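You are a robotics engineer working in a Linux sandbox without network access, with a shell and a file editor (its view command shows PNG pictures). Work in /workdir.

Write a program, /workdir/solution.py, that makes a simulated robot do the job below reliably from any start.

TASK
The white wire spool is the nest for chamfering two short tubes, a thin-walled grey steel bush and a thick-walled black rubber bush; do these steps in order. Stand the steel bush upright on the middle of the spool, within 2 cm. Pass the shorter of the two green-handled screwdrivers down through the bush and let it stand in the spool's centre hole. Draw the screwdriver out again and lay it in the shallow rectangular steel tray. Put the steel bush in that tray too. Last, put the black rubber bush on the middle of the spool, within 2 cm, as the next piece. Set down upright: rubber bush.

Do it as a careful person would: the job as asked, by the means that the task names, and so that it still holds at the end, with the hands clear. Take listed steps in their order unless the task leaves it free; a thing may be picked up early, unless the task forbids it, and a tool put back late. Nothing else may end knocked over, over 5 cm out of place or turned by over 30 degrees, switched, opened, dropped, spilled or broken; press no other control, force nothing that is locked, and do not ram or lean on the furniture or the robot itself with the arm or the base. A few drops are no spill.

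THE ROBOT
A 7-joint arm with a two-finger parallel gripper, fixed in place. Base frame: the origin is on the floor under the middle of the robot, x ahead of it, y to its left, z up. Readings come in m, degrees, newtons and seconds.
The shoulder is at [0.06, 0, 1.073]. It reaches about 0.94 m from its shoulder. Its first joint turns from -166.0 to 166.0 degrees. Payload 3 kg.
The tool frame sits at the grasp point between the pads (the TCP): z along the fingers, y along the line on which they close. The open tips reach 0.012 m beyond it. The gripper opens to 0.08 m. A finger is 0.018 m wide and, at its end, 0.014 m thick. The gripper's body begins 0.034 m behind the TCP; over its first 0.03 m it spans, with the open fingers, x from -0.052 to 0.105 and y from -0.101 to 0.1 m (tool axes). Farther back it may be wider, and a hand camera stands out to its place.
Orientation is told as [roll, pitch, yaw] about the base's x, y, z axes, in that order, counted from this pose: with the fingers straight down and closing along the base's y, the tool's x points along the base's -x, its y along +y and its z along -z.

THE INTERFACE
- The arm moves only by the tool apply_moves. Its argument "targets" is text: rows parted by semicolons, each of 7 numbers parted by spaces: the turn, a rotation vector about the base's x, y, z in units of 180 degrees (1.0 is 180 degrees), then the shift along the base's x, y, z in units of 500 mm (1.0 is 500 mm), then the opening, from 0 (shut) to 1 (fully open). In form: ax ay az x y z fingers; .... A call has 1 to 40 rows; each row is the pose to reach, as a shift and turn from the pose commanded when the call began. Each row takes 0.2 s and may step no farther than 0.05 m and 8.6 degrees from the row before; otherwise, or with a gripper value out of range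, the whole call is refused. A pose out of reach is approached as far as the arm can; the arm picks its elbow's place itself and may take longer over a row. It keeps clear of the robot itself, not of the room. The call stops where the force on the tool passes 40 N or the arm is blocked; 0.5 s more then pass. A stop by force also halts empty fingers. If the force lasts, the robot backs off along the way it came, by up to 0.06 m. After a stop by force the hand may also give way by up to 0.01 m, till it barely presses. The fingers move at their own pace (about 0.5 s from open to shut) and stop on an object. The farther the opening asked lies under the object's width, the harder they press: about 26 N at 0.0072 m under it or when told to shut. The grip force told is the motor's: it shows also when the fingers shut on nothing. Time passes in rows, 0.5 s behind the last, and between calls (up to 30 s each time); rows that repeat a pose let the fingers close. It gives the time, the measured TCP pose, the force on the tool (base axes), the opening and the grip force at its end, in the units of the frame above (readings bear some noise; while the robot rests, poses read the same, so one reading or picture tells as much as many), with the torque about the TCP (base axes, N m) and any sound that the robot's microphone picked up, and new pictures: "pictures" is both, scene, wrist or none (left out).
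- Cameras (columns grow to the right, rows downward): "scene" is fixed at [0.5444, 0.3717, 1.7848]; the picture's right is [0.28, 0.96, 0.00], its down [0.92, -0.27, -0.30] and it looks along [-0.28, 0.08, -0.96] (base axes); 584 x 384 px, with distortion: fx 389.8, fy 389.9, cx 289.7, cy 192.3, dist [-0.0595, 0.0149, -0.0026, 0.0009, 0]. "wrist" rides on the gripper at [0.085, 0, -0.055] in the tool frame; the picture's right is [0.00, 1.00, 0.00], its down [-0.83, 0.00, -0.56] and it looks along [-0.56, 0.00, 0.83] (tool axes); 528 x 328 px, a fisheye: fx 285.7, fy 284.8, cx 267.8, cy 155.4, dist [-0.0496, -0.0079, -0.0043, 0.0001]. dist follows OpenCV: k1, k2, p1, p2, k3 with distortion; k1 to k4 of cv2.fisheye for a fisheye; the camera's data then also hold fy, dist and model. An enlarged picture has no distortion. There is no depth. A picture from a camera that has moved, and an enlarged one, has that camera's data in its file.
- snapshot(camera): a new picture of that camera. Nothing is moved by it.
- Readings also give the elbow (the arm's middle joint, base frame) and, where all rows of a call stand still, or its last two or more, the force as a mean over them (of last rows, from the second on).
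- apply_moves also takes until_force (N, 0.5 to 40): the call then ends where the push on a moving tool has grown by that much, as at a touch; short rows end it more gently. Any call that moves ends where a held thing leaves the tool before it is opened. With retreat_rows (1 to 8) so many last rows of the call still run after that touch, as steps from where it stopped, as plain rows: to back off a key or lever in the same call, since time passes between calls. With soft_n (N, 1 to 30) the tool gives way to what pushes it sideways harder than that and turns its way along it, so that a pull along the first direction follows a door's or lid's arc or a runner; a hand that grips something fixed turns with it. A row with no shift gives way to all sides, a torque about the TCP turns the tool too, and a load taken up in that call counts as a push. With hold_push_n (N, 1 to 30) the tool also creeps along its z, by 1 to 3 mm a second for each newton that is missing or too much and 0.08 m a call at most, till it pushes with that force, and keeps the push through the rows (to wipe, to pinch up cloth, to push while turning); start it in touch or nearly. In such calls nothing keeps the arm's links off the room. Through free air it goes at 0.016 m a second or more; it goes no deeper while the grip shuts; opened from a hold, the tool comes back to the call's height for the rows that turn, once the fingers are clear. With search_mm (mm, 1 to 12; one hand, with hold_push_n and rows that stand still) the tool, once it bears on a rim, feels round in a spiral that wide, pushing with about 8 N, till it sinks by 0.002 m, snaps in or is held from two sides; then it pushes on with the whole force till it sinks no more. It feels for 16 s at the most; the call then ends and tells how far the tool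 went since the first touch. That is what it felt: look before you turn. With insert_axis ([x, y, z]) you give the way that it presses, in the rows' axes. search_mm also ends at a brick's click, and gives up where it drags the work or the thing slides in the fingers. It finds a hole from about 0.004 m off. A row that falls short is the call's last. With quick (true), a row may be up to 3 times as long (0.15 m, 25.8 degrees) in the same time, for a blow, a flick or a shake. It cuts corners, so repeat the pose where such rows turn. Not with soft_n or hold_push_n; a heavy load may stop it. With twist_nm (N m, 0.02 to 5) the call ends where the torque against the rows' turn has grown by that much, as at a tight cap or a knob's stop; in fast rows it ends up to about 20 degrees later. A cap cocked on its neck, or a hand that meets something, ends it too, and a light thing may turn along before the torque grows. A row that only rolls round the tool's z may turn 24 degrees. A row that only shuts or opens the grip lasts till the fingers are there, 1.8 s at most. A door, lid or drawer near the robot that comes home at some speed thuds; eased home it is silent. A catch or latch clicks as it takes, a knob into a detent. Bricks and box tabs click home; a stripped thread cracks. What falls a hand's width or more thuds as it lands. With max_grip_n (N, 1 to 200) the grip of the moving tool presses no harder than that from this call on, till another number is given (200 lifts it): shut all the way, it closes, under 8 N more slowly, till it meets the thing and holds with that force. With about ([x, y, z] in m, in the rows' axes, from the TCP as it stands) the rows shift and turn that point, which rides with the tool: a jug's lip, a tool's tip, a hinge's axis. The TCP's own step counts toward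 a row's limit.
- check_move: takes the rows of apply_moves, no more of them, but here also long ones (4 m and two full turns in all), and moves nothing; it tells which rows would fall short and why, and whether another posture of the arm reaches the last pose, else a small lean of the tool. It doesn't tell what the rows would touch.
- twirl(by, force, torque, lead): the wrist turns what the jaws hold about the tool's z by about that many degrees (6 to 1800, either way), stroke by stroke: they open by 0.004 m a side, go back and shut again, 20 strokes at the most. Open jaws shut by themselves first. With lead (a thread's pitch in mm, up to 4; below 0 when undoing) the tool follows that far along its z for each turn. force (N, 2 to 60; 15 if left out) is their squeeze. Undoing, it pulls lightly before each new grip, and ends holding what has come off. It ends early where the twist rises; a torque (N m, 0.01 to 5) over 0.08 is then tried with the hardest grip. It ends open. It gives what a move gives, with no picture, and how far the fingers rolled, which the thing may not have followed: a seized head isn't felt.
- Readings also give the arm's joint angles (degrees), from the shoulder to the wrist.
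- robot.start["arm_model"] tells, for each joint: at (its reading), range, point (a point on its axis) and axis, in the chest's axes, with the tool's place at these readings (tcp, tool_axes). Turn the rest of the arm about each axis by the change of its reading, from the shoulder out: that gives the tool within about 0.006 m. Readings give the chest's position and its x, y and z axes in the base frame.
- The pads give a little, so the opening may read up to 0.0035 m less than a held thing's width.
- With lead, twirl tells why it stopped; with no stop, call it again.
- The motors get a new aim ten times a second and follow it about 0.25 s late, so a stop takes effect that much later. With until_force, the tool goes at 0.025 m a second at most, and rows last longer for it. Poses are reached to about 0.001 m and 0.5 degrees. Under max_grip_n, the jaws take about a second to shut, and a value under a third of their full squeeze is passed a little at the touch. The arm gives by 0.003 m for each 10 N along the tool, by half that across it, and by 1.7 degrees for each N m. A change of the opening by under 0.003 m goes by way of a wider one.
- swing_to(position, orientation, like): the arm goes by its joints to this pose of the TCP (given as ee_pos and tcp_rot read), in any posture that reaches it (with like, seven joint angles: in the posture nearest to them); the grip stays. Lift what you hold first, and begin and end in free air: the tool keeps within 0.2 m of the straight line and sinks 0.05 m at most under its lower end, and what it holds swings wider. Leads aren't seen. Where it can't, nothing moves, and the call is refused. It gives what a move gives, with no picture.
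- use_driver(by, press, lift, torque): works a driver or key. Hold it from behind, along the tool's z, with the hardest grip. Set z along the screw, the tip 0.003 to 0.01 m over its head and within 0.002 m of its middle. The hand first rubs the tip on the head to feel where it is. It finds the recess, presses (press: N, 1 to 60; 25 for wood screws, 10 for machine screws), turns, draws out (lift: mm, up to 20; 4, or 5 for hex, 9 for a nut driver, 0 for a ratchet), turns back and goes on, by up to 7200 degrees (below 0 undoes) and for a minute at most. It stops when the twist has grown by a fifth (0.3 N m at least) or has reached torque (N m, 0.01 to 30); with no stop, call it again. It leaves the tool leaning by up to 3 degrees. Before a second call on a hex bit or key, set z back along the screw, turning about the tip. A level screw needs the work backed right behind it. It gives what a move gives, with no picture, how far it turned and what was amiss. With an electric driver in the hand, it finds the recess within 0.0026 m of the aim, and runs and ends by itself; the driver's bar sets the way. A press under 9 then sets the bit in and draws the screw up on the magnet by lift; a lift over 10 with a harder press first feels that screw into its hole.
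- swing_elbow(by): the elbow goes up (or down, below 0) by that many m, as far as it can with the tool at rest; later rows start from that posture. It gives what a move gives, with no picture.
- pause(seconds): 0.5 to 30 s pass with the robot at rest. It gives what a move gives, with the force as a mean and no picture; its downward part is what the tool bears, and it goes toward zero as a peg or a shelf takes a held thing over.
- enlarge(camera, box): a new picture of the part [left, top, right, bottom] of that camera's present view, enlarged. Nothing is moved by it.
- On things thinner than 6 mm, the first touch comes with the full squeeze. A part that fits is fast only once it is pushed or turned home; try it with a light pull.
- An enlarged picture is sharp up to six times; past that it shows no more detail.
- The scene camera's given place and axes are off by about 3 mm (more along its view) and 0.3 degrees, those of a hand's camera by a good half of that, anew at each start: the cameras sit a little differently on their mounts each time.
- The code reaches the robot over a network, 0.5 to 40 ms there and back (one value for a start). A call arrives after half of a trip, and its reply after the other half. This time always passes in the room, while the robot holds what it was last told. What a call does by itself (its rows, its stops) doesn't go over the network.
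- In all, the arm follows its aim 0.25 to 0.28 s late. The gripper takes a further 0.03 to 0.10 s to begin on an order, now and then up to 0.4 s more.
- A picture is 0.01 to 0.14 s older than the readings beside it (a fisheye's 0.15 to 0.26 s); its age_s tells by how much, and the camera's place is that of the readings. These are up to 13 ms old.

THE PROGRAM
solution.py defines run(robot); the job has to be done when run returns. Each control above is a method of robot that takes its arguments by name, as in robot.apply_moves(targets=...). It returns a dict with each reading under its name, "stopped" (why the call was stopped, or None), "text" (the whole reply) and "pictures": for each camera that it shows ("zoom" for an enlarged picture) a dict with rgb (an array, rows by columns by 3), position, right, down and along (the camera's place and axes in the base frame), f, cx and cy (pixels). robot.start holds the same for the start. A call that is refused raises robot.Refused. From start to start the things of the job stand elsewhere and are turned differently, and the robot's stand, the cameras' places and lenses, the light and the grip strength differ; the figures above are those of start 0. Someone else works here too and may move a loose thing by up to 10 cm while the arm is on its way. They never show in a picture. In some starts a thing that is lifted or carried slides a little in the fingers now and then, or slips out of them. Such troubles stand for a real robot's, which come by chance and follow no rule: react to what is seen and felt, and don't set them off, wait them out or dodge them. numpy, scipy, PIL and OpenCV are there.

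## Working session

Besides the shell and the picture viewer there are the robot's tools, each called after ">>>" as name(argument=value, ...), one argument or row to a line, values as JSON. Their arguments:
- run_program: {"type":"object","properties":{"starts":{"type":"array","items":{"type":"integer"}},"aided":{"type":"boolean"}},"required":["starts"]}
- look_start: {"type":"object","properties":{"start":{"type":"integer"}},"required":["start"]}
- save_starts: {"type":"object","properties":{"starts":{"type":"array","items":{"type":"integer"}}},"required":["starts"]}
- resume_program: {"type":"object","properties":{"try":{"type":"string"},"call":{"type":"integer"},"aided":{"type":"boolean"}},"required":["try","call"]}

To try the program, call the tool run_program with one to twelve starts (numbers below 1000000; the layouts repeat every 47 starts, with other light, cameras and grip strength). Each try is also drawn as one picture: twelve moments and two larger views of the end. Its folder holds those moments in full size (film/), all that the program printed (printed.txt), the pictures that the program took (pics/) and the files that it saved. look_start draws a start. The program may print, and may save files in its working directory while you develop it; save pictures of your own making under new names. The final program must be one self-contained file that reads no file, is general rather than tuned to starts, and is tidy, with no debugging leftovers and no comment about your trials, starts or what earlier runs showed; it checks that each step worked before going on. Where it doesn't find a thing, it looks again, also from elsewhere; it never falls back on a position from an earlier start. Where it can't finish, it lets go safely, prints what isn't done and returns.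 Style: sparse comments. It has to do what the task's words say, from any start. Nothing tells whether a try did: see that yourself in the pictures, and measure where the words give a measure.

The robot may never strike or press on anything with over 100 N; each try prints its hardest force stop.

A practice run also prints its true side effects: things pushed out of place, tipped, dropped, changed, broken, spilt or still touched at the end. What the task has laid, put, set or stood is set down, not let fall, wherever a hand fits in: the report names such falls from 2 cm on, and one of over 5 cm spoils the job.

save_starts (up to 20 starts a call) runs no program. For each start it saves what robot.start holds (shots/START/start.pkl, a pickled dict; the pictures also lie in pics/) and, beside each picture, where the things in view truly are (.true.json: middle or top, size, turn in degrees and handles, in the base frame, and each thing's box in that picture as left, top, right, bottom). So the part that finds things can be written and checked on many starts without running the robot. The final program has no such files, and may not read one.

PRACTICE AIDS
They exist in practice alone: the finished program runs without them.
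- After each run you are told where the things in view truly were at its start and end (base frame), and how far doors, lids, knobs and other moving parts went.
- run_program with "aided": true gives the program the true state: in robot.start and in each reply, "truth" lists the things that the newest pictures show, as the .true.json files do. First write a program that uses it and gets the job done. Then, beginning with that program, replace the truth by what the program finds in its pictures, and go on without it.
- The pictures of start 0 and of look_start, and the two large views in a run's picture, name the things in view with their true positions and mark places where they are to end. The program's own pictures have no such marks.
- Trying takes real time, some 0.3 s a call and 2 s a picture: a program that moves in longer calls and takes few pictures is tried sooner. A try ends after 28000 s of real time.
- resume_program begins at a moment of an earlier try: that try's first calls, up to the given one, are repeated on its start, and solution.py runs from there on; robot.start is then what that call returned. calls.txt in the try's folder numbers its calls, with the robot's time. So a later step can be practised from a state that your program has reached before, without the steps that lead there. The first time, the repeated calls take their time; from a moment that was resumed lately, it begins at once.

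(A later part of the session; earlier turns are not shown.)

```bash
cd /workdir && sed -n 1,420p src/d_job.py
```

```text
CLUTTER_TOP, TRAVEL_HEIGHT, SWING_HEIGHT = BENCH + 0.16, SPOOL_TOP + 0.015, BENCH + 0.30
WORST_COST = 14.0
# Sideways shifts of the hand, try by try, for a screwdriver that may have sagged in the fingers.
SAG_GUESSES = (0.0, 0.004, -0.004, 0.008)


def stacked(poses):
    return np.array([pose.p for pose in poses]), np.array([pose.R for pose in poses])


def nearest(poses, pose):
    return min(poses, key=lambda other: np.linalg.norm(other.p - pose.p) + 0.1 * np.linalg.norm(other.R - pose.R))


class Planner:
    """Picks hand poses that are in reach and clear of things, and takes the arm to them."""

    def __init__(self, arm, eyes):
        self.arm, self.eyes, self.things, self.map = arm, eyes, eyes.things, eyes.map

    def solids(self, points, skip=None):
        """For each thing on the bench: its name, the points' level distance from it, and its top."""
        for name, thing in self.things.items():
            if name in (skip, self.arm.held):
                continue
            if name == 'spool':
                yield name, level_distance(points, thing.centre) - SPOOL_RADIUS, SPOOL_TOP
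            elif name == 'tray':
                yield name, np.abs(tray_distance(thing, points) + 0.004) - 0.004, TRAY_RIM
            elif name == 'driver':
                centres, radii = body_spheres(name, thing)
                gaps = level_distance(points[..., None, :], centres[::2]) - radii[::2]
                yield name, gaps.min(-1), (centres[:, 2] + radii).max()
            else:
                tube = BUSHES[name]
                yield name, level_distance(points, thing.centre) - tube.outer - 0.002, thing.centre[2] + tube.outer
        yield 'clutter', self.map.read(self.map.to_tall, points), CLUTTER_TOP

    def gaps(self, poses, shape, skip=None):
        """For each thing, how near the shape comes to it at each pose of the hand."""
        p, R = stacked(poses)
        points = p[:, None] + shape @ R.transpose(0, 2, 1)
        for name, distance, top in self.solids(points, skip):
            above = points[..., 2] - top
            yield name, np.where((distance > 0) & (above > 0), np.hypot(distance, above), np.maximum(distance, above)).min(1)

    def crowding(self, poses, name, width):
        """Cost of the hand's nearness to things while it takes or leaves the named one."""
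        p, R = stacked(poses)
        cost = 1000 * np.maximum(0, BENCH + 0.008 - p[:, 2] - (R[:, 2] @ HAND_POINTS.T).min(1))
        for shape, near in ((finger_points(width), 0.012), (HAND_POINTS, 0.03)):
            for other, gap in self.gaps(poses, shape, name):
                cost += 1.5 * np.clip(1 - gap / near, 0, 1.3) ** 2
                cost += np.minimum(4, 100 * np.maximum(0, -gap)) if other == 'clutter' else 2500 * np.maximum(0, 0.001 - gap)
        return cost

    def snagging(self, poses, name):
        """Cost of the fingers' closing on the loose wire as they take the thing."""
        p, R = stacked(poses)
        closing = unit(R[:, :, 1] * [1, 1, 0])
        x, y = (np.abs(way @ self.eyes.strands.T - np.sum(way * p, 1)[:, None]) for way in (np.cross(UP, closing), closing))
        half = OPEN_WIDTH[name] / 2
        depth = np.minimum((0.02 - x) / 0.01, np.minimum(y - half + 0.014, half + 0.01 - y) / 0.005)
        return 7 * np.minimum(1, depth.max(1, initial=0))

    def hindrance(self, poses, name):
        return self.crowding(poses, name, OPEN_WIDTH[name]) + self.snagging(poses, name)

    def rate(self, poses, name, width=None):
        joints, cost = self.arm.kinematics.solve(poses + [raised(pose, 0.09) for pose in poses])
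        n = len(poses)
        return joints[:n], np.maximum(cost[:n], cost[n:]) + self.crowding(poses, name, OPEN_WIDTH[name] if width is None else width)

    def best_drag(self, name, grasps):
        """The slide over its floor after which the thing is easiest to take, and the cost of both."""
        thing = self.things[name]
        shifts = np.vstack([length * heading(np.arange(0, 360, 20)) for length in (0.03, 0.06, 0.09)])
        centres, radii = body_spheres(name, thing)
        ways = centres + shifts[:, None, None] * np.linspace(0, 1, 7)[:, None, None]
        cost = 15 * np.linalg.norm(shifts, axis=1)
        for distance in [self.map.inward(ways) - 0.03] + [distance for _, distance, _ in self.solids(ways, name)]:
            room = (distance - radii).min(2)
            cost += 1000 * np.maximum(0, np.minimum(room[:, :1], 0.005) - room).max(1)
        if not upright(thing):
            cost += (1 if name == 'driver' else 4) * np.linalg.norm(np.cross(unit(shifts), thing.axis), axis=1)
        for i, shift in enumerate(shifts):
            cost[i] += self.hindrance([shifted(pose, shift) for pose in grasps], name).min() if cost[i] < 8 else np.inf
        return shifts[np.argmin(cost)], cost.min()

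    def ranked(self, joints, cost):
        order = np.argsort(cost + 0.25 * np.abs(joints - self.arm.joints).sum(1))
        order = [i for i in order if cost[i] < WORST_COST]
        if not order:
            raise Setback('no hand pose is both in reach and clear')
        return order

    def hand_shape(self):
        arm = self.arm
        load = [thing_hull(arm.held, arm.in_hand, 0.0)[::3]] if arm.held else []
        return np.vstack([HAND_POINTS, finger_points(max(arm.width, arm.opening)), *load])

    def route(self, goal, joints):
        """Poses along a straight way in joint space, raised until the hand and its load clear everything."""
        arm = self.arm
        start = arm.aim
        n = int(max(np.degrees(np.abs(joints - arm.joints).max()) / 4, np.linalg.norm(goal.p - start.p) / 0.022)) + 2
        if n <= 8:
            p, R = stacked([start] + between(start, goal, 0.02, 4))
        else:
            p, R = arm.kinematics.forward(np.linspace(arm.joints, joints, n))[:2]
            p += np.linspace(start.p - p[0], goal.p - p[-1], n)
            R[0], R[-1] = start.R, goal.R
        steps = np.arange(len(p))
        if arm.held:
            inward = np.clip(0.09 - self.map.inward(p), 0, 0.02 * np.minimum(steps, steps[::-1]))
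            p += inward[:, None] * self.map.edge.axis
        offsets = self.hand_shape() @ R.transpose(0, 2, 1)
        tops = np.full(offsets.shape[:2], TRAVEL_HEIGHT if level_distance(p, start.p).max() > 0.03 else BENCH + 0.015)
        for _, distance, top in self.solids(p[:, None] + offsets):
            tops = np.where(distance < 0.025, np.maximum(tops, top + 0.018), tops)
        needed = (tops - offsets[..., 2]).max(1)
        heights = (needed - 0.012 * np.maximum(0, np.abs(steps - steps[:, None]) - 1)).max(1)
        p[:, 2] = np.maximum(heights, np.linspace(start.p[2], goal.p[2], len(p)))
        corners = [start, *map(Pose, p, R), goal]
        return [pose for a, b in zip(corners, corners[1:]) if not (np.allclose(a.p, b.p) and np.allclose(a.R, b.R))
                for pose in between(a, b, 0.035)] or [goal]

    def reach(self, poses, joints, order, above=0.0):
        """Bring the hand `above` the first pose that the arm can get to, and return that pose."""
        arm = self.arm
        for i in order[:10]:
            goal = raised(poses[i], above)
            way = self.route(goal, joints[i])
            if arm.can_follow(way + between(goal, poses[i])):
                arm.go(way)
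                return poses[i]
        arm.follow(between(arm.aim, Pose(at_height(arm.aim.p, max(arm.aim.p[2], SWING_HEIGHT)), arm.aim.R)))
        for i in order[:10]:
            goal = raised(poses[i], above)
            high = Pose(at_height(goal.p, max(goal.p[2], SWING_HEIGHT)), goal.R)
            if arm.swing(high, joints[i]) and arm.can_follow(between(high, poses[i])):
                arm.move(goal)
                return poses[i]
        raise Setback('the arm found no way there')

    def face(self, name, target, distance, near=None, dislike=None):
        """Point the hand camera at the target, in a posture close to `near`; `dislike` rates sights and tool axes."""
        arm, poses, sights = self.arm, [], []
        for side in (-0.45, 0.45) if arm.held == 'driver' and name != 'tray' else (0,):
            ray = unit(CAMERA_ALONG + [0, side, 0] - 0.1 * CAMERA_DOWN)
            for R in (hand_axes(azimuth, tilt) for tilt in (0, 12, 24, 35, 45) for azimuth in range(0, 360, 15)):
                poses.append(Pose(target - R @ (CAMERA_PLACE + distance * ray), R))
                sights.append(R @ ray)
        sights = np.array(sights)
        joints, cost = arm.kinematics.solve(poses)
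        cost = 0.5 * cost + np.abs(joints - (arm.joints if near is None else near)).sum(1)
        for other, gap in self.gaps(poses, self.hand_shape()):
            cost += np.maximum(0, 0.025 - gap) * (150 if other == 'clutter' else 1500)
        if target[2] < SPOOL_TOP and 'spool' in self.things:
            passing = target + sights * (SPOOL_TOP - target[2]) / sights[:, 2:]
            cost += 150 * np.maximum(0, SPOOL_RADIUS + 0.025 - level_distance(passing, self.things['spool'].centre))
        if arm.held:
            cost += 40 * np.maximum(0, 0.06 - self.map.inward(stacked(poses)[0]))
        if dislike:
            cost += dislike(sights, stacked(poses)[1])
        self.reach(poses, joints, [i for i in np.argsort(cost) if np.isfinite(cost[i])])

    def park(self, side):
        """Draw the hand back from over the bench, to one side."""
        arm = self.arm
        azimuth = bearing(self.map.edge.axis) + side * 55
        poses = [Pose(arm.kinematics.shoulder + 0.34 * heading(azimuth) + 0.03 * UP, hand_axes(azimuth + turn, 0))
                 for turn in range(0, 360, 45)]
        joints, cost = arm.kinematics.solve(poses)
        self.reach(poses, joints, self.ranked(joints, cost))


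def other_sight(sight):
    return lambda sights, axes: 60 * np.maximum(0, sights @ sight - 0.86)


def other_side(earlier):
    return lambda sights, axes: sum(15 * np.maximum(0, axes[:, :, 1] @ R[:, 1] + 0.1) for R in earlier)


def from_above(sights, axes):
    return 200 * (1 + sights[:, 2])


def finger_reach(R, width):
    """How far the fingers' lowest corner lies under the TCP."""
    return -(finger_points(width) @ R[2]).min()


def standing_tilt(in_hand):
    return (np.degrees(np.arctan2(in_hand.axis[0], -in_hand.axis[2])) + 90) % 180 - 90


def lying_tilt(in_hand):
    return (np.degrees(np.arctan2(in_hand.axis[2], in_hand.axis[0])) + 90) % 180 - 90


def resting_pose(name, in_hand, spot, floor, azimuth):
    """The hand's pose as the held thing, standing or lying as the grip allows, meets the floor with its middle at the spot."""
    stands = name in BUSHES and (floor == SPOOL_TOP or -20 < standing_tilt(in_hand) < 50)
    R = hand_axes(azimuth, standing_tilt(in_hand) if stands else np.clip(lying_tilt(in_hand), -25, 45))
    axis = R @ in_hand.axis
    if name == 'driver':
        centres, radii = body_spheres(name, Thing(np.zeros(3), axis))
        spot, sink = spot - axis * (BUTT + TIP) / 2, (radii - centres[:, 2]).max()
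    else:
        sink = abs(axis[2]) * BUSHES[name].height / 2 + np.hypot(*axis[:2]) * BUSHES[name].outer
    return Pose(at_height(spot, floor + sink) - R @ in_hand.centre, R)


def grasps(name, thing, floor):
    """Ways to take the thing, in groups that leave it sitting alike in the hand, each with its own cost."""
    width = OPEN_WIDTH[name]
    if name in BUSHES and upright(thing):
        for tilt in (0, 12, 24, 35, 45, -15):
            axes = [hand_axes(azimuth, tilt) for azimuth in range(0, 360, 15)]
            z = floor + finger_reach(axes[0], width) + (0.005 if name == 'rubber' else 0.003)
            yield [Pose(at_height(thing.centre, z), R) for R in axes], np.full(len(axes), abs(tilt) / 60)
        return
    radius = GRIP_RADIUS if name == 'driver' else BUSHES[name].outer
    leans = np.array([0, 20, 25, 30, 35, 40, 45, -20, -45] if name == 'driver' else [0, 35, 45, -25])
    level = unit(np.cross(thing.axis, UP + 1e-4))
    sides = [np.cos(turn) * level + np.sin(turn) * np.cross(thing.axis, level) for turn in np.radians(range(0, 360, 10))]
    for lean in np.radians([*leans, *leans + 180]):
        poses, bias = [], []
        for y in sides:
            normal = np.cross(thing.axis, y)
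            R = np.column_stack([np.cos(lean) * thing.axis - np.sin(lean) * normal, y,
                                 np.sin(lean) * thing.axis + np.cos(lean) * normal])
            if abs(y[2]) < 0.2 and R[2, 2] < -0.38:
                ahead = normal * np.sign(np.cos(lean))
                p = thing.centre - ahead * max(0, 0.012 * abs(np.cos(lean)) + 0.009 * abs(np.sin(lean)) + 0.0025 - radius)
                poses.append(Pose(at_height(p, max(p[2], floor + finger_reach(R, width) + 0.002)), R))
                bias.append(max(0, 22 * abs(y[2]) - 0.8) * (0.3 if upright(thing) else 1))
        if poses:
            yield poses, np.array(bias)


class Job:
    """Works out from what it sees which step is due, and does it."""

    def __init__(self, robot):
        self.arm = Arm(robot)
        self.eyes = Eyes(robot, self.arm)
        self.plan = Planner(self.arm, self.eyes)
        self.things = self.eyes.things
        self.set_down, self.fresh = set(), set()
        self.driver_stood = False
        self.failures = self.detours = self.drags = 0

    # Finding things

    def search(self, names):
        """Look all over the bench: with the scene camera while the arm keeps aside, then with the hand camera."""
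        eyes, plan = self.eyes, self.plan
        first = np.sign(np.cross(eyes.map.edge.axis, self.arm.pose.p - self.arm.kinematics.shoulder)[2]) or 1
        for side in (first, -first):
            plan.park(side)
            view = eyes.shoot('scene')
            names = eyes.survey(view, names)
            eyes.map.add(view, self.things)
            if not names:
                return
        along = np.cross(UP, eyes.map.edge.axis)
        for u, v in ((0.4, 0.1), (0.13, 0.1), (-0.13, 0.1), (-0.4, 0.1), (-0.25, 0.33), (0, 0.35), (0.25, 0.33)):
            target = eyes.map.edge.centre + u * along + v * eyes.map.edge.axis
            plan.face(None, target, 0.32)
            view = eyes.shoot()
            names = [name for name in names if not eyes.find(name, view, target, 0.22)]
            if not names:
                return
        raise Lost(' and '.join(f'the {NAMES[name]}' for name in names) + ' could not be found')

    def survey(self):
        eyes = self.eyes
        view = eyes.masked('scene', eyes.robot.start['pictures']['scene'])
        missing = eyes.survey(view, list(NAMES))
        if eyes.map.add(view, self.things) > 0.004 or missing:
            self.search(missing)

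    def look(self, name, near=None, dislike=None):
        """Find the thing afresh with the hand camera, from elsewhere too if need be; return the view that shows it."""
        eyes, misses = self.eyes, 0
        for _ in range(12):
            target = self.things[name].centre
            self.plan.face(name, target, 0.30 if name == 'tray' or misses % 3 == 2 else 0.19, near, dislike)
            view = eyes.shoot()
            on_spool = name != 'spool' and level_distance(target, self.things['spool'].centre) < SPOOL_RADIUS
            if on_spool and eyes.find('spool', view, target, 0.15):
                self.fresh.add('spool')
            if eyes.find(name, view, self.things[name].centre, 0.3 if misses % 3 == 2 else 0.16):
                if level_distance(self.things[name].centre, target) < 0.035:
                    self.fresh.add(name)
                    return view
                dislike = None
                continue
            dislike, near, misses = other_sight(unit(target - view.eye)), None, misses + 1
            if misses % 3 == 0:
                if self.arm.held:
                    self.put(self.on_bench, None)
                self.search([name])
        raise Lost(f'the {NAMES[name]} could not be made out')

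    def gauge(self):
        """Look at the spool from three sides, to learn how the hand camera sits."""
        for _ in range(2):
            sightings = []
            for _ in range(3):
                view = self.look('spool', dislike=other_side([R for _, _, R in sightings]))
                sightings.append((self.things['spool'].centre, view.eye, self.arm.pose.R))
            centre = self.eyes.learn_mount(sightings)
            if centre is not None:
                self.things['spool'] = Thing(at_height(centre, SPOOL_TOP), UP)
                return

    # Where a held thing may go: hand poses, and a cost for each

    def on_spool(self, name, in_hand):
        if abs(standing_tilt(in_hand)) > 68:
            return [], 0.0
        return [resting_pose(name, in_hand, self.things['spool'].centre, SPOOL_TOP, azimuth) for azimuth in range(0, 360, 15)], 0.0

    def in_hole(self, name, in_hand):
        if in_hand.axis[0] < 0 or not 15 < lying_tilt(in_hand) < 75:
            return [], 0.0
        tip = at_height(0.25 * self.things['spool'].centre + 0.75 * self.things['steel'].centre, BENCH)
        tilt = standing_tilt(in_hand)
        axes = [hand_axes(azimuth, tilt) for azimuth in range(0, 360, 10)]
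        return [Pose(tip - R @ (in_hand.centre + TIP * in_hand.axis), R) for R in axes], min(abs(tilt + 51) / 12, 2)

    def in_tray(self, name, in_hand):
        tray, poses, bias = self.things['tray'], [], []
        others = np.vstack([body_spheres(other, self.things[other])[0] for other in ('steel', 'rubber', 'driver') if other != name])
        if name == 'driver':
            turns = np.array([0, 25, 50, 130, 155, 180, 205, 230, 310, 335])
            spots = [(u, v) for u in (-0.025, 0, 0.025) for v in (-0.025, 0, 0.025)]
        else:
            turns = np.arange(0, 360, 45)
            spots = [(u, v) for u in np.linspace(-0.072, 0.072, 5) for v in (-0.037, 0, 0.037)]
        for u, v in spots:
            for azimuth in bearing(tray.axis) + turns:
                pose = resting_pose(name, in_hand, tray.centre + u * tray.axis + v * np.cross(UP, tray.axis), TRAY_FLOOR, azimuth)
                centres, radii = body_spheres(name, to_room(pose, in_hand))
                rim = -(tray_distance(tray, centres) + radii).max()
                apart = level_distance(centres[:, None], others).min()
                if rim > 0.014 and apart > 0.035:
                    poses.append(pose)
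                    bias.append(max(0, 1 - rim / 0.035) + 2 * max(0, 1 - apart / 0.065))
        return poses, np.array(bias)

    def on_bench(self, name, in_hand):
        """Clear places on the bench, from which the thing is easily taken up again."""
        bench, near = self.eyes.map, self.things[name].centre if self.arm.held is None else self.arm.pose.p
        spots = at_height(near, BENCH) + box_points((-0.28, 0.28), (-0.28, 0.28), (0, 0), 0.04)[::2]
        ways = heading(np.arange(0, 360, 30))
        spots, ways = np.repeat(spots, len(ways), 0), np.tile(ways, (len(spots), 1))
        body = spots[:, None] + ways[:, None] * np.linspace(-0.06, 0.06, 5)[:, None] * (name == 'driver')
        room = np.minimum(bench.inward(body) - 0.02, bench.read(bench.to_used, body) + 0.015)
        for other, distance, _ in self.plan.solids(body, name):
            room = np.minimum(room, tray_distance(self.things['tray'], body) if other == 'tray' else distance)
        outward = unit((spots - self.arm.kinematics.shoulder) * [1, 1, 0])
        bias = 40 * np.maximum(0, 0.07 - room.min(1)) + 3 * level_distance(spots, near) + np.abs(np.sum(ways * outward, 1) - 0.4)
        chosen = [i for i in np.argsort(bias)[:60] if room[i].min() > 0.03]
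        if not chosen:
            return [], 0.0
        azimuths = bearing(ways[chosen])
        later = [Pose(spots[i] + 0.018 * UP, hand_axes(azimuth, 40 * (name == 'driver'))) for i, azimuth in zip(chosen, azimuths)]
        poses = [resting_pose(name, in_hand, spots[i], BENCH, azimuth + 180 * (in_hand.axis[0] < 0))
                 for i, azimuth in zip(chosen, azimuths)]
        return poses, bias[chosen] + self.plan.rate(later, name)[1]

    def rate_places(self, name, in_hand, placings):
        poses, bias = placings(name, in_hand)
        if not poses:
            return poses, None, np.array([np.inf])
        joints, cost = self.plan.rate(poses, name)
        return poses, joints, cost + bias

    # Handling

    def rate_grasps(self, name, placings):
        thing, poses, bias = self.things[name], [], []
        floor = floor_under(self.things, thing.centre)
        for group, cost in grasps(name, thing, floor if thing.centre[2] > floor else BENCH):
            poses += group
            bias += [*cost + self.rate_places(name, to_tool(group[0], thing), placings)[2].min()]
        joints, cost = self.plan.rate(poses, name)
        return poses, joints, cost + bias + self.plan.snagging(poses, name), min(bias)

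    def choose_grasps(self, name, placings):
        """Grasps fit for the place, or, where those are all awkward, for setting the thing on the bench first."""
        poses, joints, cost, best = self.rate_grasps(name, placings)
        if cost.min() < min(best + 4.5 + 2 * self.detours, WORST_COST):
            return poses, joints, cost
        return self.rate_grasps(name, self.on_bench)[:3]

    def drag_clear(self, name, grasps):
        """Where other things hinder every grasp, slide the thing into the open under the shut fingertips."""
        arm, plan, (centre, axis) = self.arm, self.plan, self.things[name]
        hindrance = plan.hindrance(grasps, name).min()
        if hindrance < 5 or self.on_the_spool(name):
            return False
        shift, later = plan.best_drag(name, grasps[::len(grasps) // 60 + 1])
        rise = GRIP_RADIUS if name == 'driver' else BUSHES[name].height / 2 if upright(self.things[name]) else BUSHES[name].outer
        axes = [hand_axes(azimuth, tilt) for tilt in (0, 12, 24) for azimuth in range(0, 360, 15)]
        presses = [Pose(centre + rise * UP - 0.012 * R[:, 2], R) for R in axes]
        joints, cost = plan.rate(presses, name, 0.0)
        cost = np.maximum(cost, plan.rate([shifted(pose, shift) for pose in presses], name, 0.0)[1])
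        if later + cost.min() / 2 + self.drags > hindrance or cost.min() > WORST_COST:
            return False
        self.drags, arm.opening = self.drags + 1, 0.0
        press = plan.reach(presses, joints, plan.ranked(joints, cost + np.repeat([0, 1.5, 3], 24)), 0.04)
        arm.settle(raised(press, 0.025))
```

```bash
cd /workdir && sed -n 420,640p src/d_job.py; cat src/t_log.py; cat build.sh lg.sh
```

```text
        arm.settle(raised(press, 0.025))
        if arm.lower(press.p[2] - 0.008, press.p[2] + 0.008):
            arm.drag(shift)
            self.things[name] = Thing(centre + shift, axis)
        arm.rise(0.04, 0.005)
        return True

    def line_up(self, name, placings):
        """Bring the open hand over the thing as it now lies, and return the pose in which to take it."""
        arm, plan, eyes = self.arm, self.plan, self.eyes
        unseen = 0
        for _ in range(8):
            arm.opening, eyes.strands = OPEN_WIDTH[name], NO_POINTS
            _, joints, cost = self.choose_grasps(name, placings)
            eyes.note_wire(name, self.look(name, joints[np.argmin(cost + 0.25 * np.abs(joints - arm.joints).sum(1))]))
            if np.any(level_distance(eyes.strands, self.things[name].centre) < 0.045):
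                plan.face(name, self.things[name].centre, 0.17, dislike=from_above)
                eyes.note_wire(name, eyes.shoot())
            poses, joints, cost = self.choose_grasps(name, placings)
            if self.drag_clear(name, [poses[i] for i in np.flatnonzero(np.isfinite(cost))] or poses):
                continue
            grasp = plan.reach(poses, joints, plan.ranked(joints, cost), 0.05)
            before = self.things[name]
            if eyes.find(name, eyes.shoot(), before.centre, 0.03):
                shift = (self.things[name].centre - before.centre) * [1, 1, 0]
                if np.linalg.norm(shift) < 0.007 and abs(self.things[name].axis @ before.axis) > 0.97:
                    return shifted(grasp, shift)
            self.things[name], unseen = before, unseen + 1
            if unseen > 2:
                return grasp
        raise Setback(f'the {NAMES[name]} could not be got at')

    def pick(self, name, placings):
        arm = self.arm
        self.set_down.discard(name)
        grasp = self.line_up(name, placings)
        arm.settle(raised(grasp, 0.035))
        if arm.lower(grasp.p[2], grasp.p[2] + 0.004, 4.0) and arm.pose.p[2] > grasp.p[2] + 0.003:
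            raise Setback(f'the hand met something above the {NAMES[name]}')
        arm.grip(name, self.things[name])
        self.fresh.discard(name)
        if name == 'driver' and upright(self.things[name]):
            arm.rise(0.10, 0.006)
            self.eyes.check_grip(self.eyes.shoot())
        else:
            arm.rise(0.04, 0.01)

    def carry(self, placings, above):
        arm = self.arm
        poses, joints, cost = self.rate_places(arm.held, arm.in_hand, placings)
        if not poses:
            raise Setback(f'there is no place for the {NAMES[arm.held]}')
        return self.plan.reach(poses, joints, self.plan.ranked(joints, cost), above)

    def let_go(self):
        arm = self.arm
        name = arm.held
        arm.rise(0.0007)
        self.things[name] = to_room(arm.pose, arm.in_hand)
        arm.open(OPEN_WIDTH[name])
        self.failures = 0

    def put(self, placings, target):
        arm, eyes = self.arm, self.eyes
        name = arm.held
        for attempt in range(2):
            place = self.carry(placings, 0.05)
            view = eyes.shoot()
            eyes.check_grip(view)
            if target is None or eyes.still_there(target, view) or attempt:
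                break
            self.look(target)
        place = nearest(placings(name, arm.in_hand)[0] or [place], place)
        arm.settle(raised(place, 0.04))
        if not arm.lower(place.p[2] - 0.012, place.p[2] + 0.014, 6.0 if name == 'driver' else 3.0):
            raise Setback(f'nothing bore the {NAMES[name]} where it was to be set down')
        if arm.pose.p[2] > place.p[2] + (0.016 if target else 0.035):
            raise Setback(f'the {NAMES[name]} met something on its way down')
        self.let_go()
        self.set_down.add(name)
        arm.rise(0.06)
        self.look(name)

    def stand_driver(self):
        """Pass the held screwdriver through the bush; let go of it only once it is felt and seen to be in."""
        arm, eyes = self.arm, self.eyes
        place = self.carry(self.in_hole, 0.10)
        eyes.check_grip(eyes.shoot())
        place = nearest(self.in_hole('driver', arm.in_hand)[0] or [place], place)
        place = shifted(place, SAG_GUESSES[self.failures % len(SAG_GUESSES)] * unit(place.R[:, 0] * [1, 1, 0]))
        arm.settle(raised(place, 0.09))
        down = arm.lower(place.p[2] - 0.012, place.p[2] + 0.082) and arm.pose.p[2] < place.p[2] + 0.011
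        if not down or (eyes.collar(eyes.shoot()) or COLLAR) > COLLAR - 0.01:
            arm.move(raised(place, 0.10), 0.006)
            raise Setback('the screwdriver did not go through the bush into the hole')
        self.let_go()
        arm.move(shifted(arm.aim, -0.055 * arm.aim.R[:, 2]), 0.01)
        arm.wait(2.0)
        if not (eyes.find('driver', eyes.shoot(), self.things['driver'].centre, 0.03) and upright(self.things['driver'])):
            self.look('driver')
        self.driver_stood = upright(self.things['driver']) and self.on_the_spool('driver')

    # What is done and what is due

    def on_the_spool(self, name):
        centre = self.things[name].centre
        return name != self.arm.held and centre[2] > SPOOL_TOP and level_distance(centre, self.things['spool'].centre) < SPOOL_RADIUS

    def nested(self, name, within):
        thing = self.things[name]
        return (name in self.set_down and self.on_the_spool(name) and upright(thing)
                and level_distance(thing.centre, self.things['spool'].centre) < within)

    def stowed(self, name):
        centres, _ = body_spheres(name, self.things[name])
        return name in self.set_down and tray_distance(self.things['tray'], centres).max() < 0 and centres[:, 2].max() < TRAY_RIM

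    def steps_left(self):
        steps = [(self.driver_stood or self.nested('steel', 0.006), 'steel', self.on_spool, 'spool', 'stand the steel bush on the spool'),
                 (self.driver_stood, 'driver', self.in_hole, 'spool', 'stand the screwdriver in the spool'),
                 (self.stowed('driver'), 'driver', self.in_tray, 'tray', 'lay the screwdriver in the tray'),
                 (self.stowed('steel'), 'steel', self.in_tray, 'tray', 'put the steel bush in the tray'),
                 (self.nested('rubber', 0.010), 'rubber', self.on_spool, 'spool', 'stand the rubber bush on the spool')]
        return [Step(*step) for done, *step in steps if not done]

    def advance(self, step):
        """Take the next action toward the step."""
        arm = self.arm
        in_the_way = [name for name in ('driver', 'steel', 'rubber')
                      if step.placings == self.on_spool and name != step.name and self.on_the_spool(name)]
        if arm.held and (arm.held != step.name or in_the_way or self.failures >= len(SAG_GUESSES)
                         or self.rate_places(arm.held, arm.in_hand, step.placings)[2].min() >= WORST_COST):
            self.detours += 1
            self.put(self.on_bench, None)
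        elif step.target not in self.fresh:
            self.look('steel' if step.placings == self.in_hole else step.target)
            self.fresh.add(step.target)
        elif in_the_way:
            self.pick(in_the_way[0], self.on_bench)
        elif not arm.held:
            self.pick(step.name, step.placings)
        elif step.placings == self.in_hole:
            self.stand_driver()
        else:
            self.put(step.placings, step.target)

    def recover(self, trouble):
        arm = self.arm
        print(f'{trouble}; trying again')
        self.failures += 1
        self.fresh.clear()
        if isinstance(trouble, Slip):
            centre, axis = to_room(arm.pose, arm.in_hand)
            self.things[trouble.name] = Thing(at_height(centre, floor_under(self.things, centre) + 0.012), heading(bearing(axis)))
            self.eyes.glimpse, self.failures = None, 0
        arm.follow(between(arm.aim, raised(arm.aim, 0.05), 0.01))
        if isinstance(trouble, Slip):
            arm.open(OPEN_WIDTH[trouble.name])
            self.look(trouble.name)
            if self.on_the_spool('steel'):
                self.look('steel')

    def work(self):
        self.survey()
        trouble, gauged, reviewed = None, False, False
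        for _ in range(90):
            try:
                if trouble:
                    last, trouble = trouble, None
                    self.recover(last)
                if not gauged:
                    gauged = True
                    self.gauge()
                steps = self.steps_left()
                if steps:
                    reviewed = False
                    self.advance(steps[0])
                elif reviewed:
                    return
                else:
                    for name in ('tray', 'driver', 'steel'):
                        self.look(name)
                    reviewed = True
            except (Setback, self.arm.robot.Refused) as error:
                if self.failures > 9:
                    raise Lost(error) from error
                trouble = error

    def leave(self):
        """Set down whatever is still held, and lift the hand clear."""
        arm = self.arm
        for action in (lambda: arm.held and self.put(self.on_bench, None),
                       lambda: arm.held and arm.lower(BENCH, BENCH + 0.04),
                       lambda: arm.open(max(arm.width, 0.05)),
                       lambda: arm.follow(between(arm.aim, raised(arm.aim, 0.10), 0.02))):
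            with suppress(Setback, Lost, arm.robot.Refused):
                action()


def run(robot):
    job = Job(robot)
    try:
        job.work()
    except (Lost, Setback) as error:
        print(error)
    job.leave()
    if len(job.things) < len(NAMES):
        print('Not done: the job could not be begun.')
    else:
        for step in job.steps_left():
            print(f'Not done: {step.words}.')


# ---- development logging (not part of the final program) ----
import pickle, time, traceback
LOG=[]; OUT=open('log.txt','w')
TN={'winding wire spool':'spool','parts tray':'tray','steel bush':'steel','hard rubber bush':'rubber','short screwdriver':'driver'}
STATE={'truth':[], 't':0}
def say(*a):
    print('%6.1f'%STATE['t'],*a,file=OUT); OUT.flush()
def true_of(n):
    t=[t for t in STATE['truth'] if TN.get(t['name'])==n]
    return t[-1] if t else None
def err(n,th):
    t=true_of(n)
    if t is None or th is None: return None
    c=np.array(t.get('centre',t.get('top')),float); m=th.centre+(.0385*th.axis if n=='driver' else 0)
    d=(m-c)*1e3
    return (d[:2] if n in('spool','tray') else d).round(1),'tilt',t.get('tilt'),t.get('foot_top_z')
def wrap(obj,name,after=None,before=None):
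    f=getattr(obj,name) if not isinstance(obj,dict) else obj[name]
    def g(*a,**k):
        if before: before(*a,**k)
        r=f(*a,**k)
        if after: after(r,*a,**k)
        return r
    g.__name__=name
    if isinstance(obj,dict): obj[name]=g
    else: setattr(obj,name,g)
_run=run
def nm(x): return getattr(x,'__name__',x)
def run(robot):
    np.set_printoptions(precision=3,suppress=True,linewidth=200)
    T0=time.time(); STATE['truth']=robot.start.get('truth',[]); J={}
    def moved(r,**k):
        STATE['t']=r['t']
        if r['stopped']: say('   STOP',r['stopped'][:50],r['ee_pos'],r['force'],r['gripper_width'])
    wrap(robot,'apply_moves',moved); wrap(robot,'swing_to',lambda r,**k:say('   SWING',r['stopped']))
    wrap(robot,'check_move',lambda r,**k:'short' in r['text'] and say('   CHECK',r['text'][:230].replace('\n',' ')))
    def shot(r,camera,box=None):
        if r.get('truth') is not None and not box: STATE['truth']=r['truth']
        j=J['job']; a=j.arm; c=dict(list(r['pictures'].values())[0]); c['rgb']=cv2.imencode('.png',c['rgb'])[1]
        LOG.append(dict(mount=j.eyes.mount_error.copy(),camera=camera,zoom=bool(box),cam=c,truth=STATE['truth'],p=a.pose.p,R=a.pose.R,joints=a.joints,width=a.width,held=a.held,in_hand=tuple(a.in_hand) if a.held else None,things={k:tuple(v) for k,v in j.things.items()}))
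    wrap(robot,'snapshot',shot); wrap(robot,'enlarge',shot)
    wrap(Job,'__init__',lambda r,s,rb:J.update(job=s))
    wrap(Eyes,'find',lambda r,s,n,v,c,h:say('  find',n,'#%d'%(len(LOG)-1),r,s.things[n].centre if r else '',s.things[n].axis if r and n!='spool' else '',*(err(n,s.things[n]) or ['-']) if r else ''))
    wrap(Eyes,'survey',lambda r,s,v,n:say('  survey',n,'missing',r,[(k,err(k,s.things[k])[0]) for k in n if k in s.things and true_of(k)]))
    wrap(Eyes,'still_there',lambda r,s,n,v:say('  still',n,r))
    def gripped(r,s,v):
        a=s.arm; e=err(a.held,to_room(a.pose,a.in_hand))
        say('  inhand',a.held,'#%d'%(len(LOG)-1),'w %.4f'%a.width,a.in_hand.centre*1e3,'ang %.1f'%np.degrees(np.arctan2(a.in_hand.axis[2],a.in_hand.axis[0])),'toolerr',(a.pose.R.T@e[0],*e[1:]) if e else None)
    wrap(Eyes,'check_grip',gripped)
    G=globals()
    wrap(G,'best_bush',lambda r,v,p,f:(LOG and LOG[-1].setdefault('spots',[]).append((p,f)),say('    bush #%d'%(len(LOG)-1),'%.2f'%r[0],r[1],'up' if upright(r[2]) else 'lying',r[2].centre)))
    wrap(G,'collar_place',lambda r,*a:say('    collar',r and round(r*1e3,1)))
    wrap(Eyes,'learn_mount',lambda r,s,x:say('  mount',r,s.mount_error*1e3,[p[:2] for p,_,_ in x]))
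    wrap(Eyes,'note_wire',lambda r,s,n,v:len(s.strands) and say('  wire #%d'%(len(LOG)-1),len(s.strands)))
    wrap(Planner,'best_drag',lambda r,s,n,g:say('  best_drag',r,'hindrance %.1f'%s.hindrance(g,n).min()))
    wrap(Arm,'drag',lambda r,s,b:say('  DRAG',b,s.pose.p))
    wrap(G,'lying_driver',lambda r,*a:say('    lying %.2f'%r[0],r[1].centre))
    wrap(G,'standing_driver',lambda r,*a:r[0]>.2 and say('    standing %.2f'%r[0],r[1].centre,r[1].axis))
    wrap(G,'leaning_driver',lambda r,*a:say('    leaning %.2f'%r[0],r[1].centre,r[1].axis))
    for f in ('find_spool','find_tray'): wrap(G,f,lambda r,*a,f=f:say('    '+f,['%.2f'%x[0] for x in r[:3]]))
    for m in ('pick','put','stand_driver','look','search','recover','let_go','leave'):
        wrap(Job,m,before=lambda s,*a,m=m,**k:say(m,*[nm(x) for x in a if not isinstance(x,np.ndarray)],'(%.0fs)'%(time.time()-T0)))
    wrap(Job,'choose_grasps',lambda r,s,n,p:say('  grasp cost %.2f'%r[2].min()))
    wrap(Arm,'lower',lambda r,s,z,*a:say('  lower',r,'%.1f mm above end'%((s.pose.p[2]-z)*1e3)))
    wrap(Arm,'grip',lambda r,s,*a:say('  grip %.4f'%s.width,s.in_hand.centre*1e3,s.in_hand.axis))
    if 'inject' in G: inject(robot,J)
    try: _run(robot)
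    except Exception: say(traceback.format_exc()); raise
    finally:
        say('end (%.0fs)'%(time.time()-T0)); pickle.dump(LOG,open('log.pkl','wb'))
#!/bin/bash
cd /workdir
cat src/a_head.py src/b_arm.py src/c_vision.py src/c2_driver.py src/c3_map.py src/d_job.py "$@" > solution.py && python -c "import ast;ast.parse(open('solution.py').read())" && wc -l solution.py
#!/bin/bash
grep -v -E "find_spool|find_tray|grasp cost|  bush #|   lying|still |handle_ends|^ *[0-9.]+ look " runs/$1*/log.txt | sed -E 's/array\(//g; s/ +/ /g; s/\[0. 0. 1.\]//; s/stopped in row/row/; s/the force on the tool changed b?y?/force/' | cut -c1-170
```

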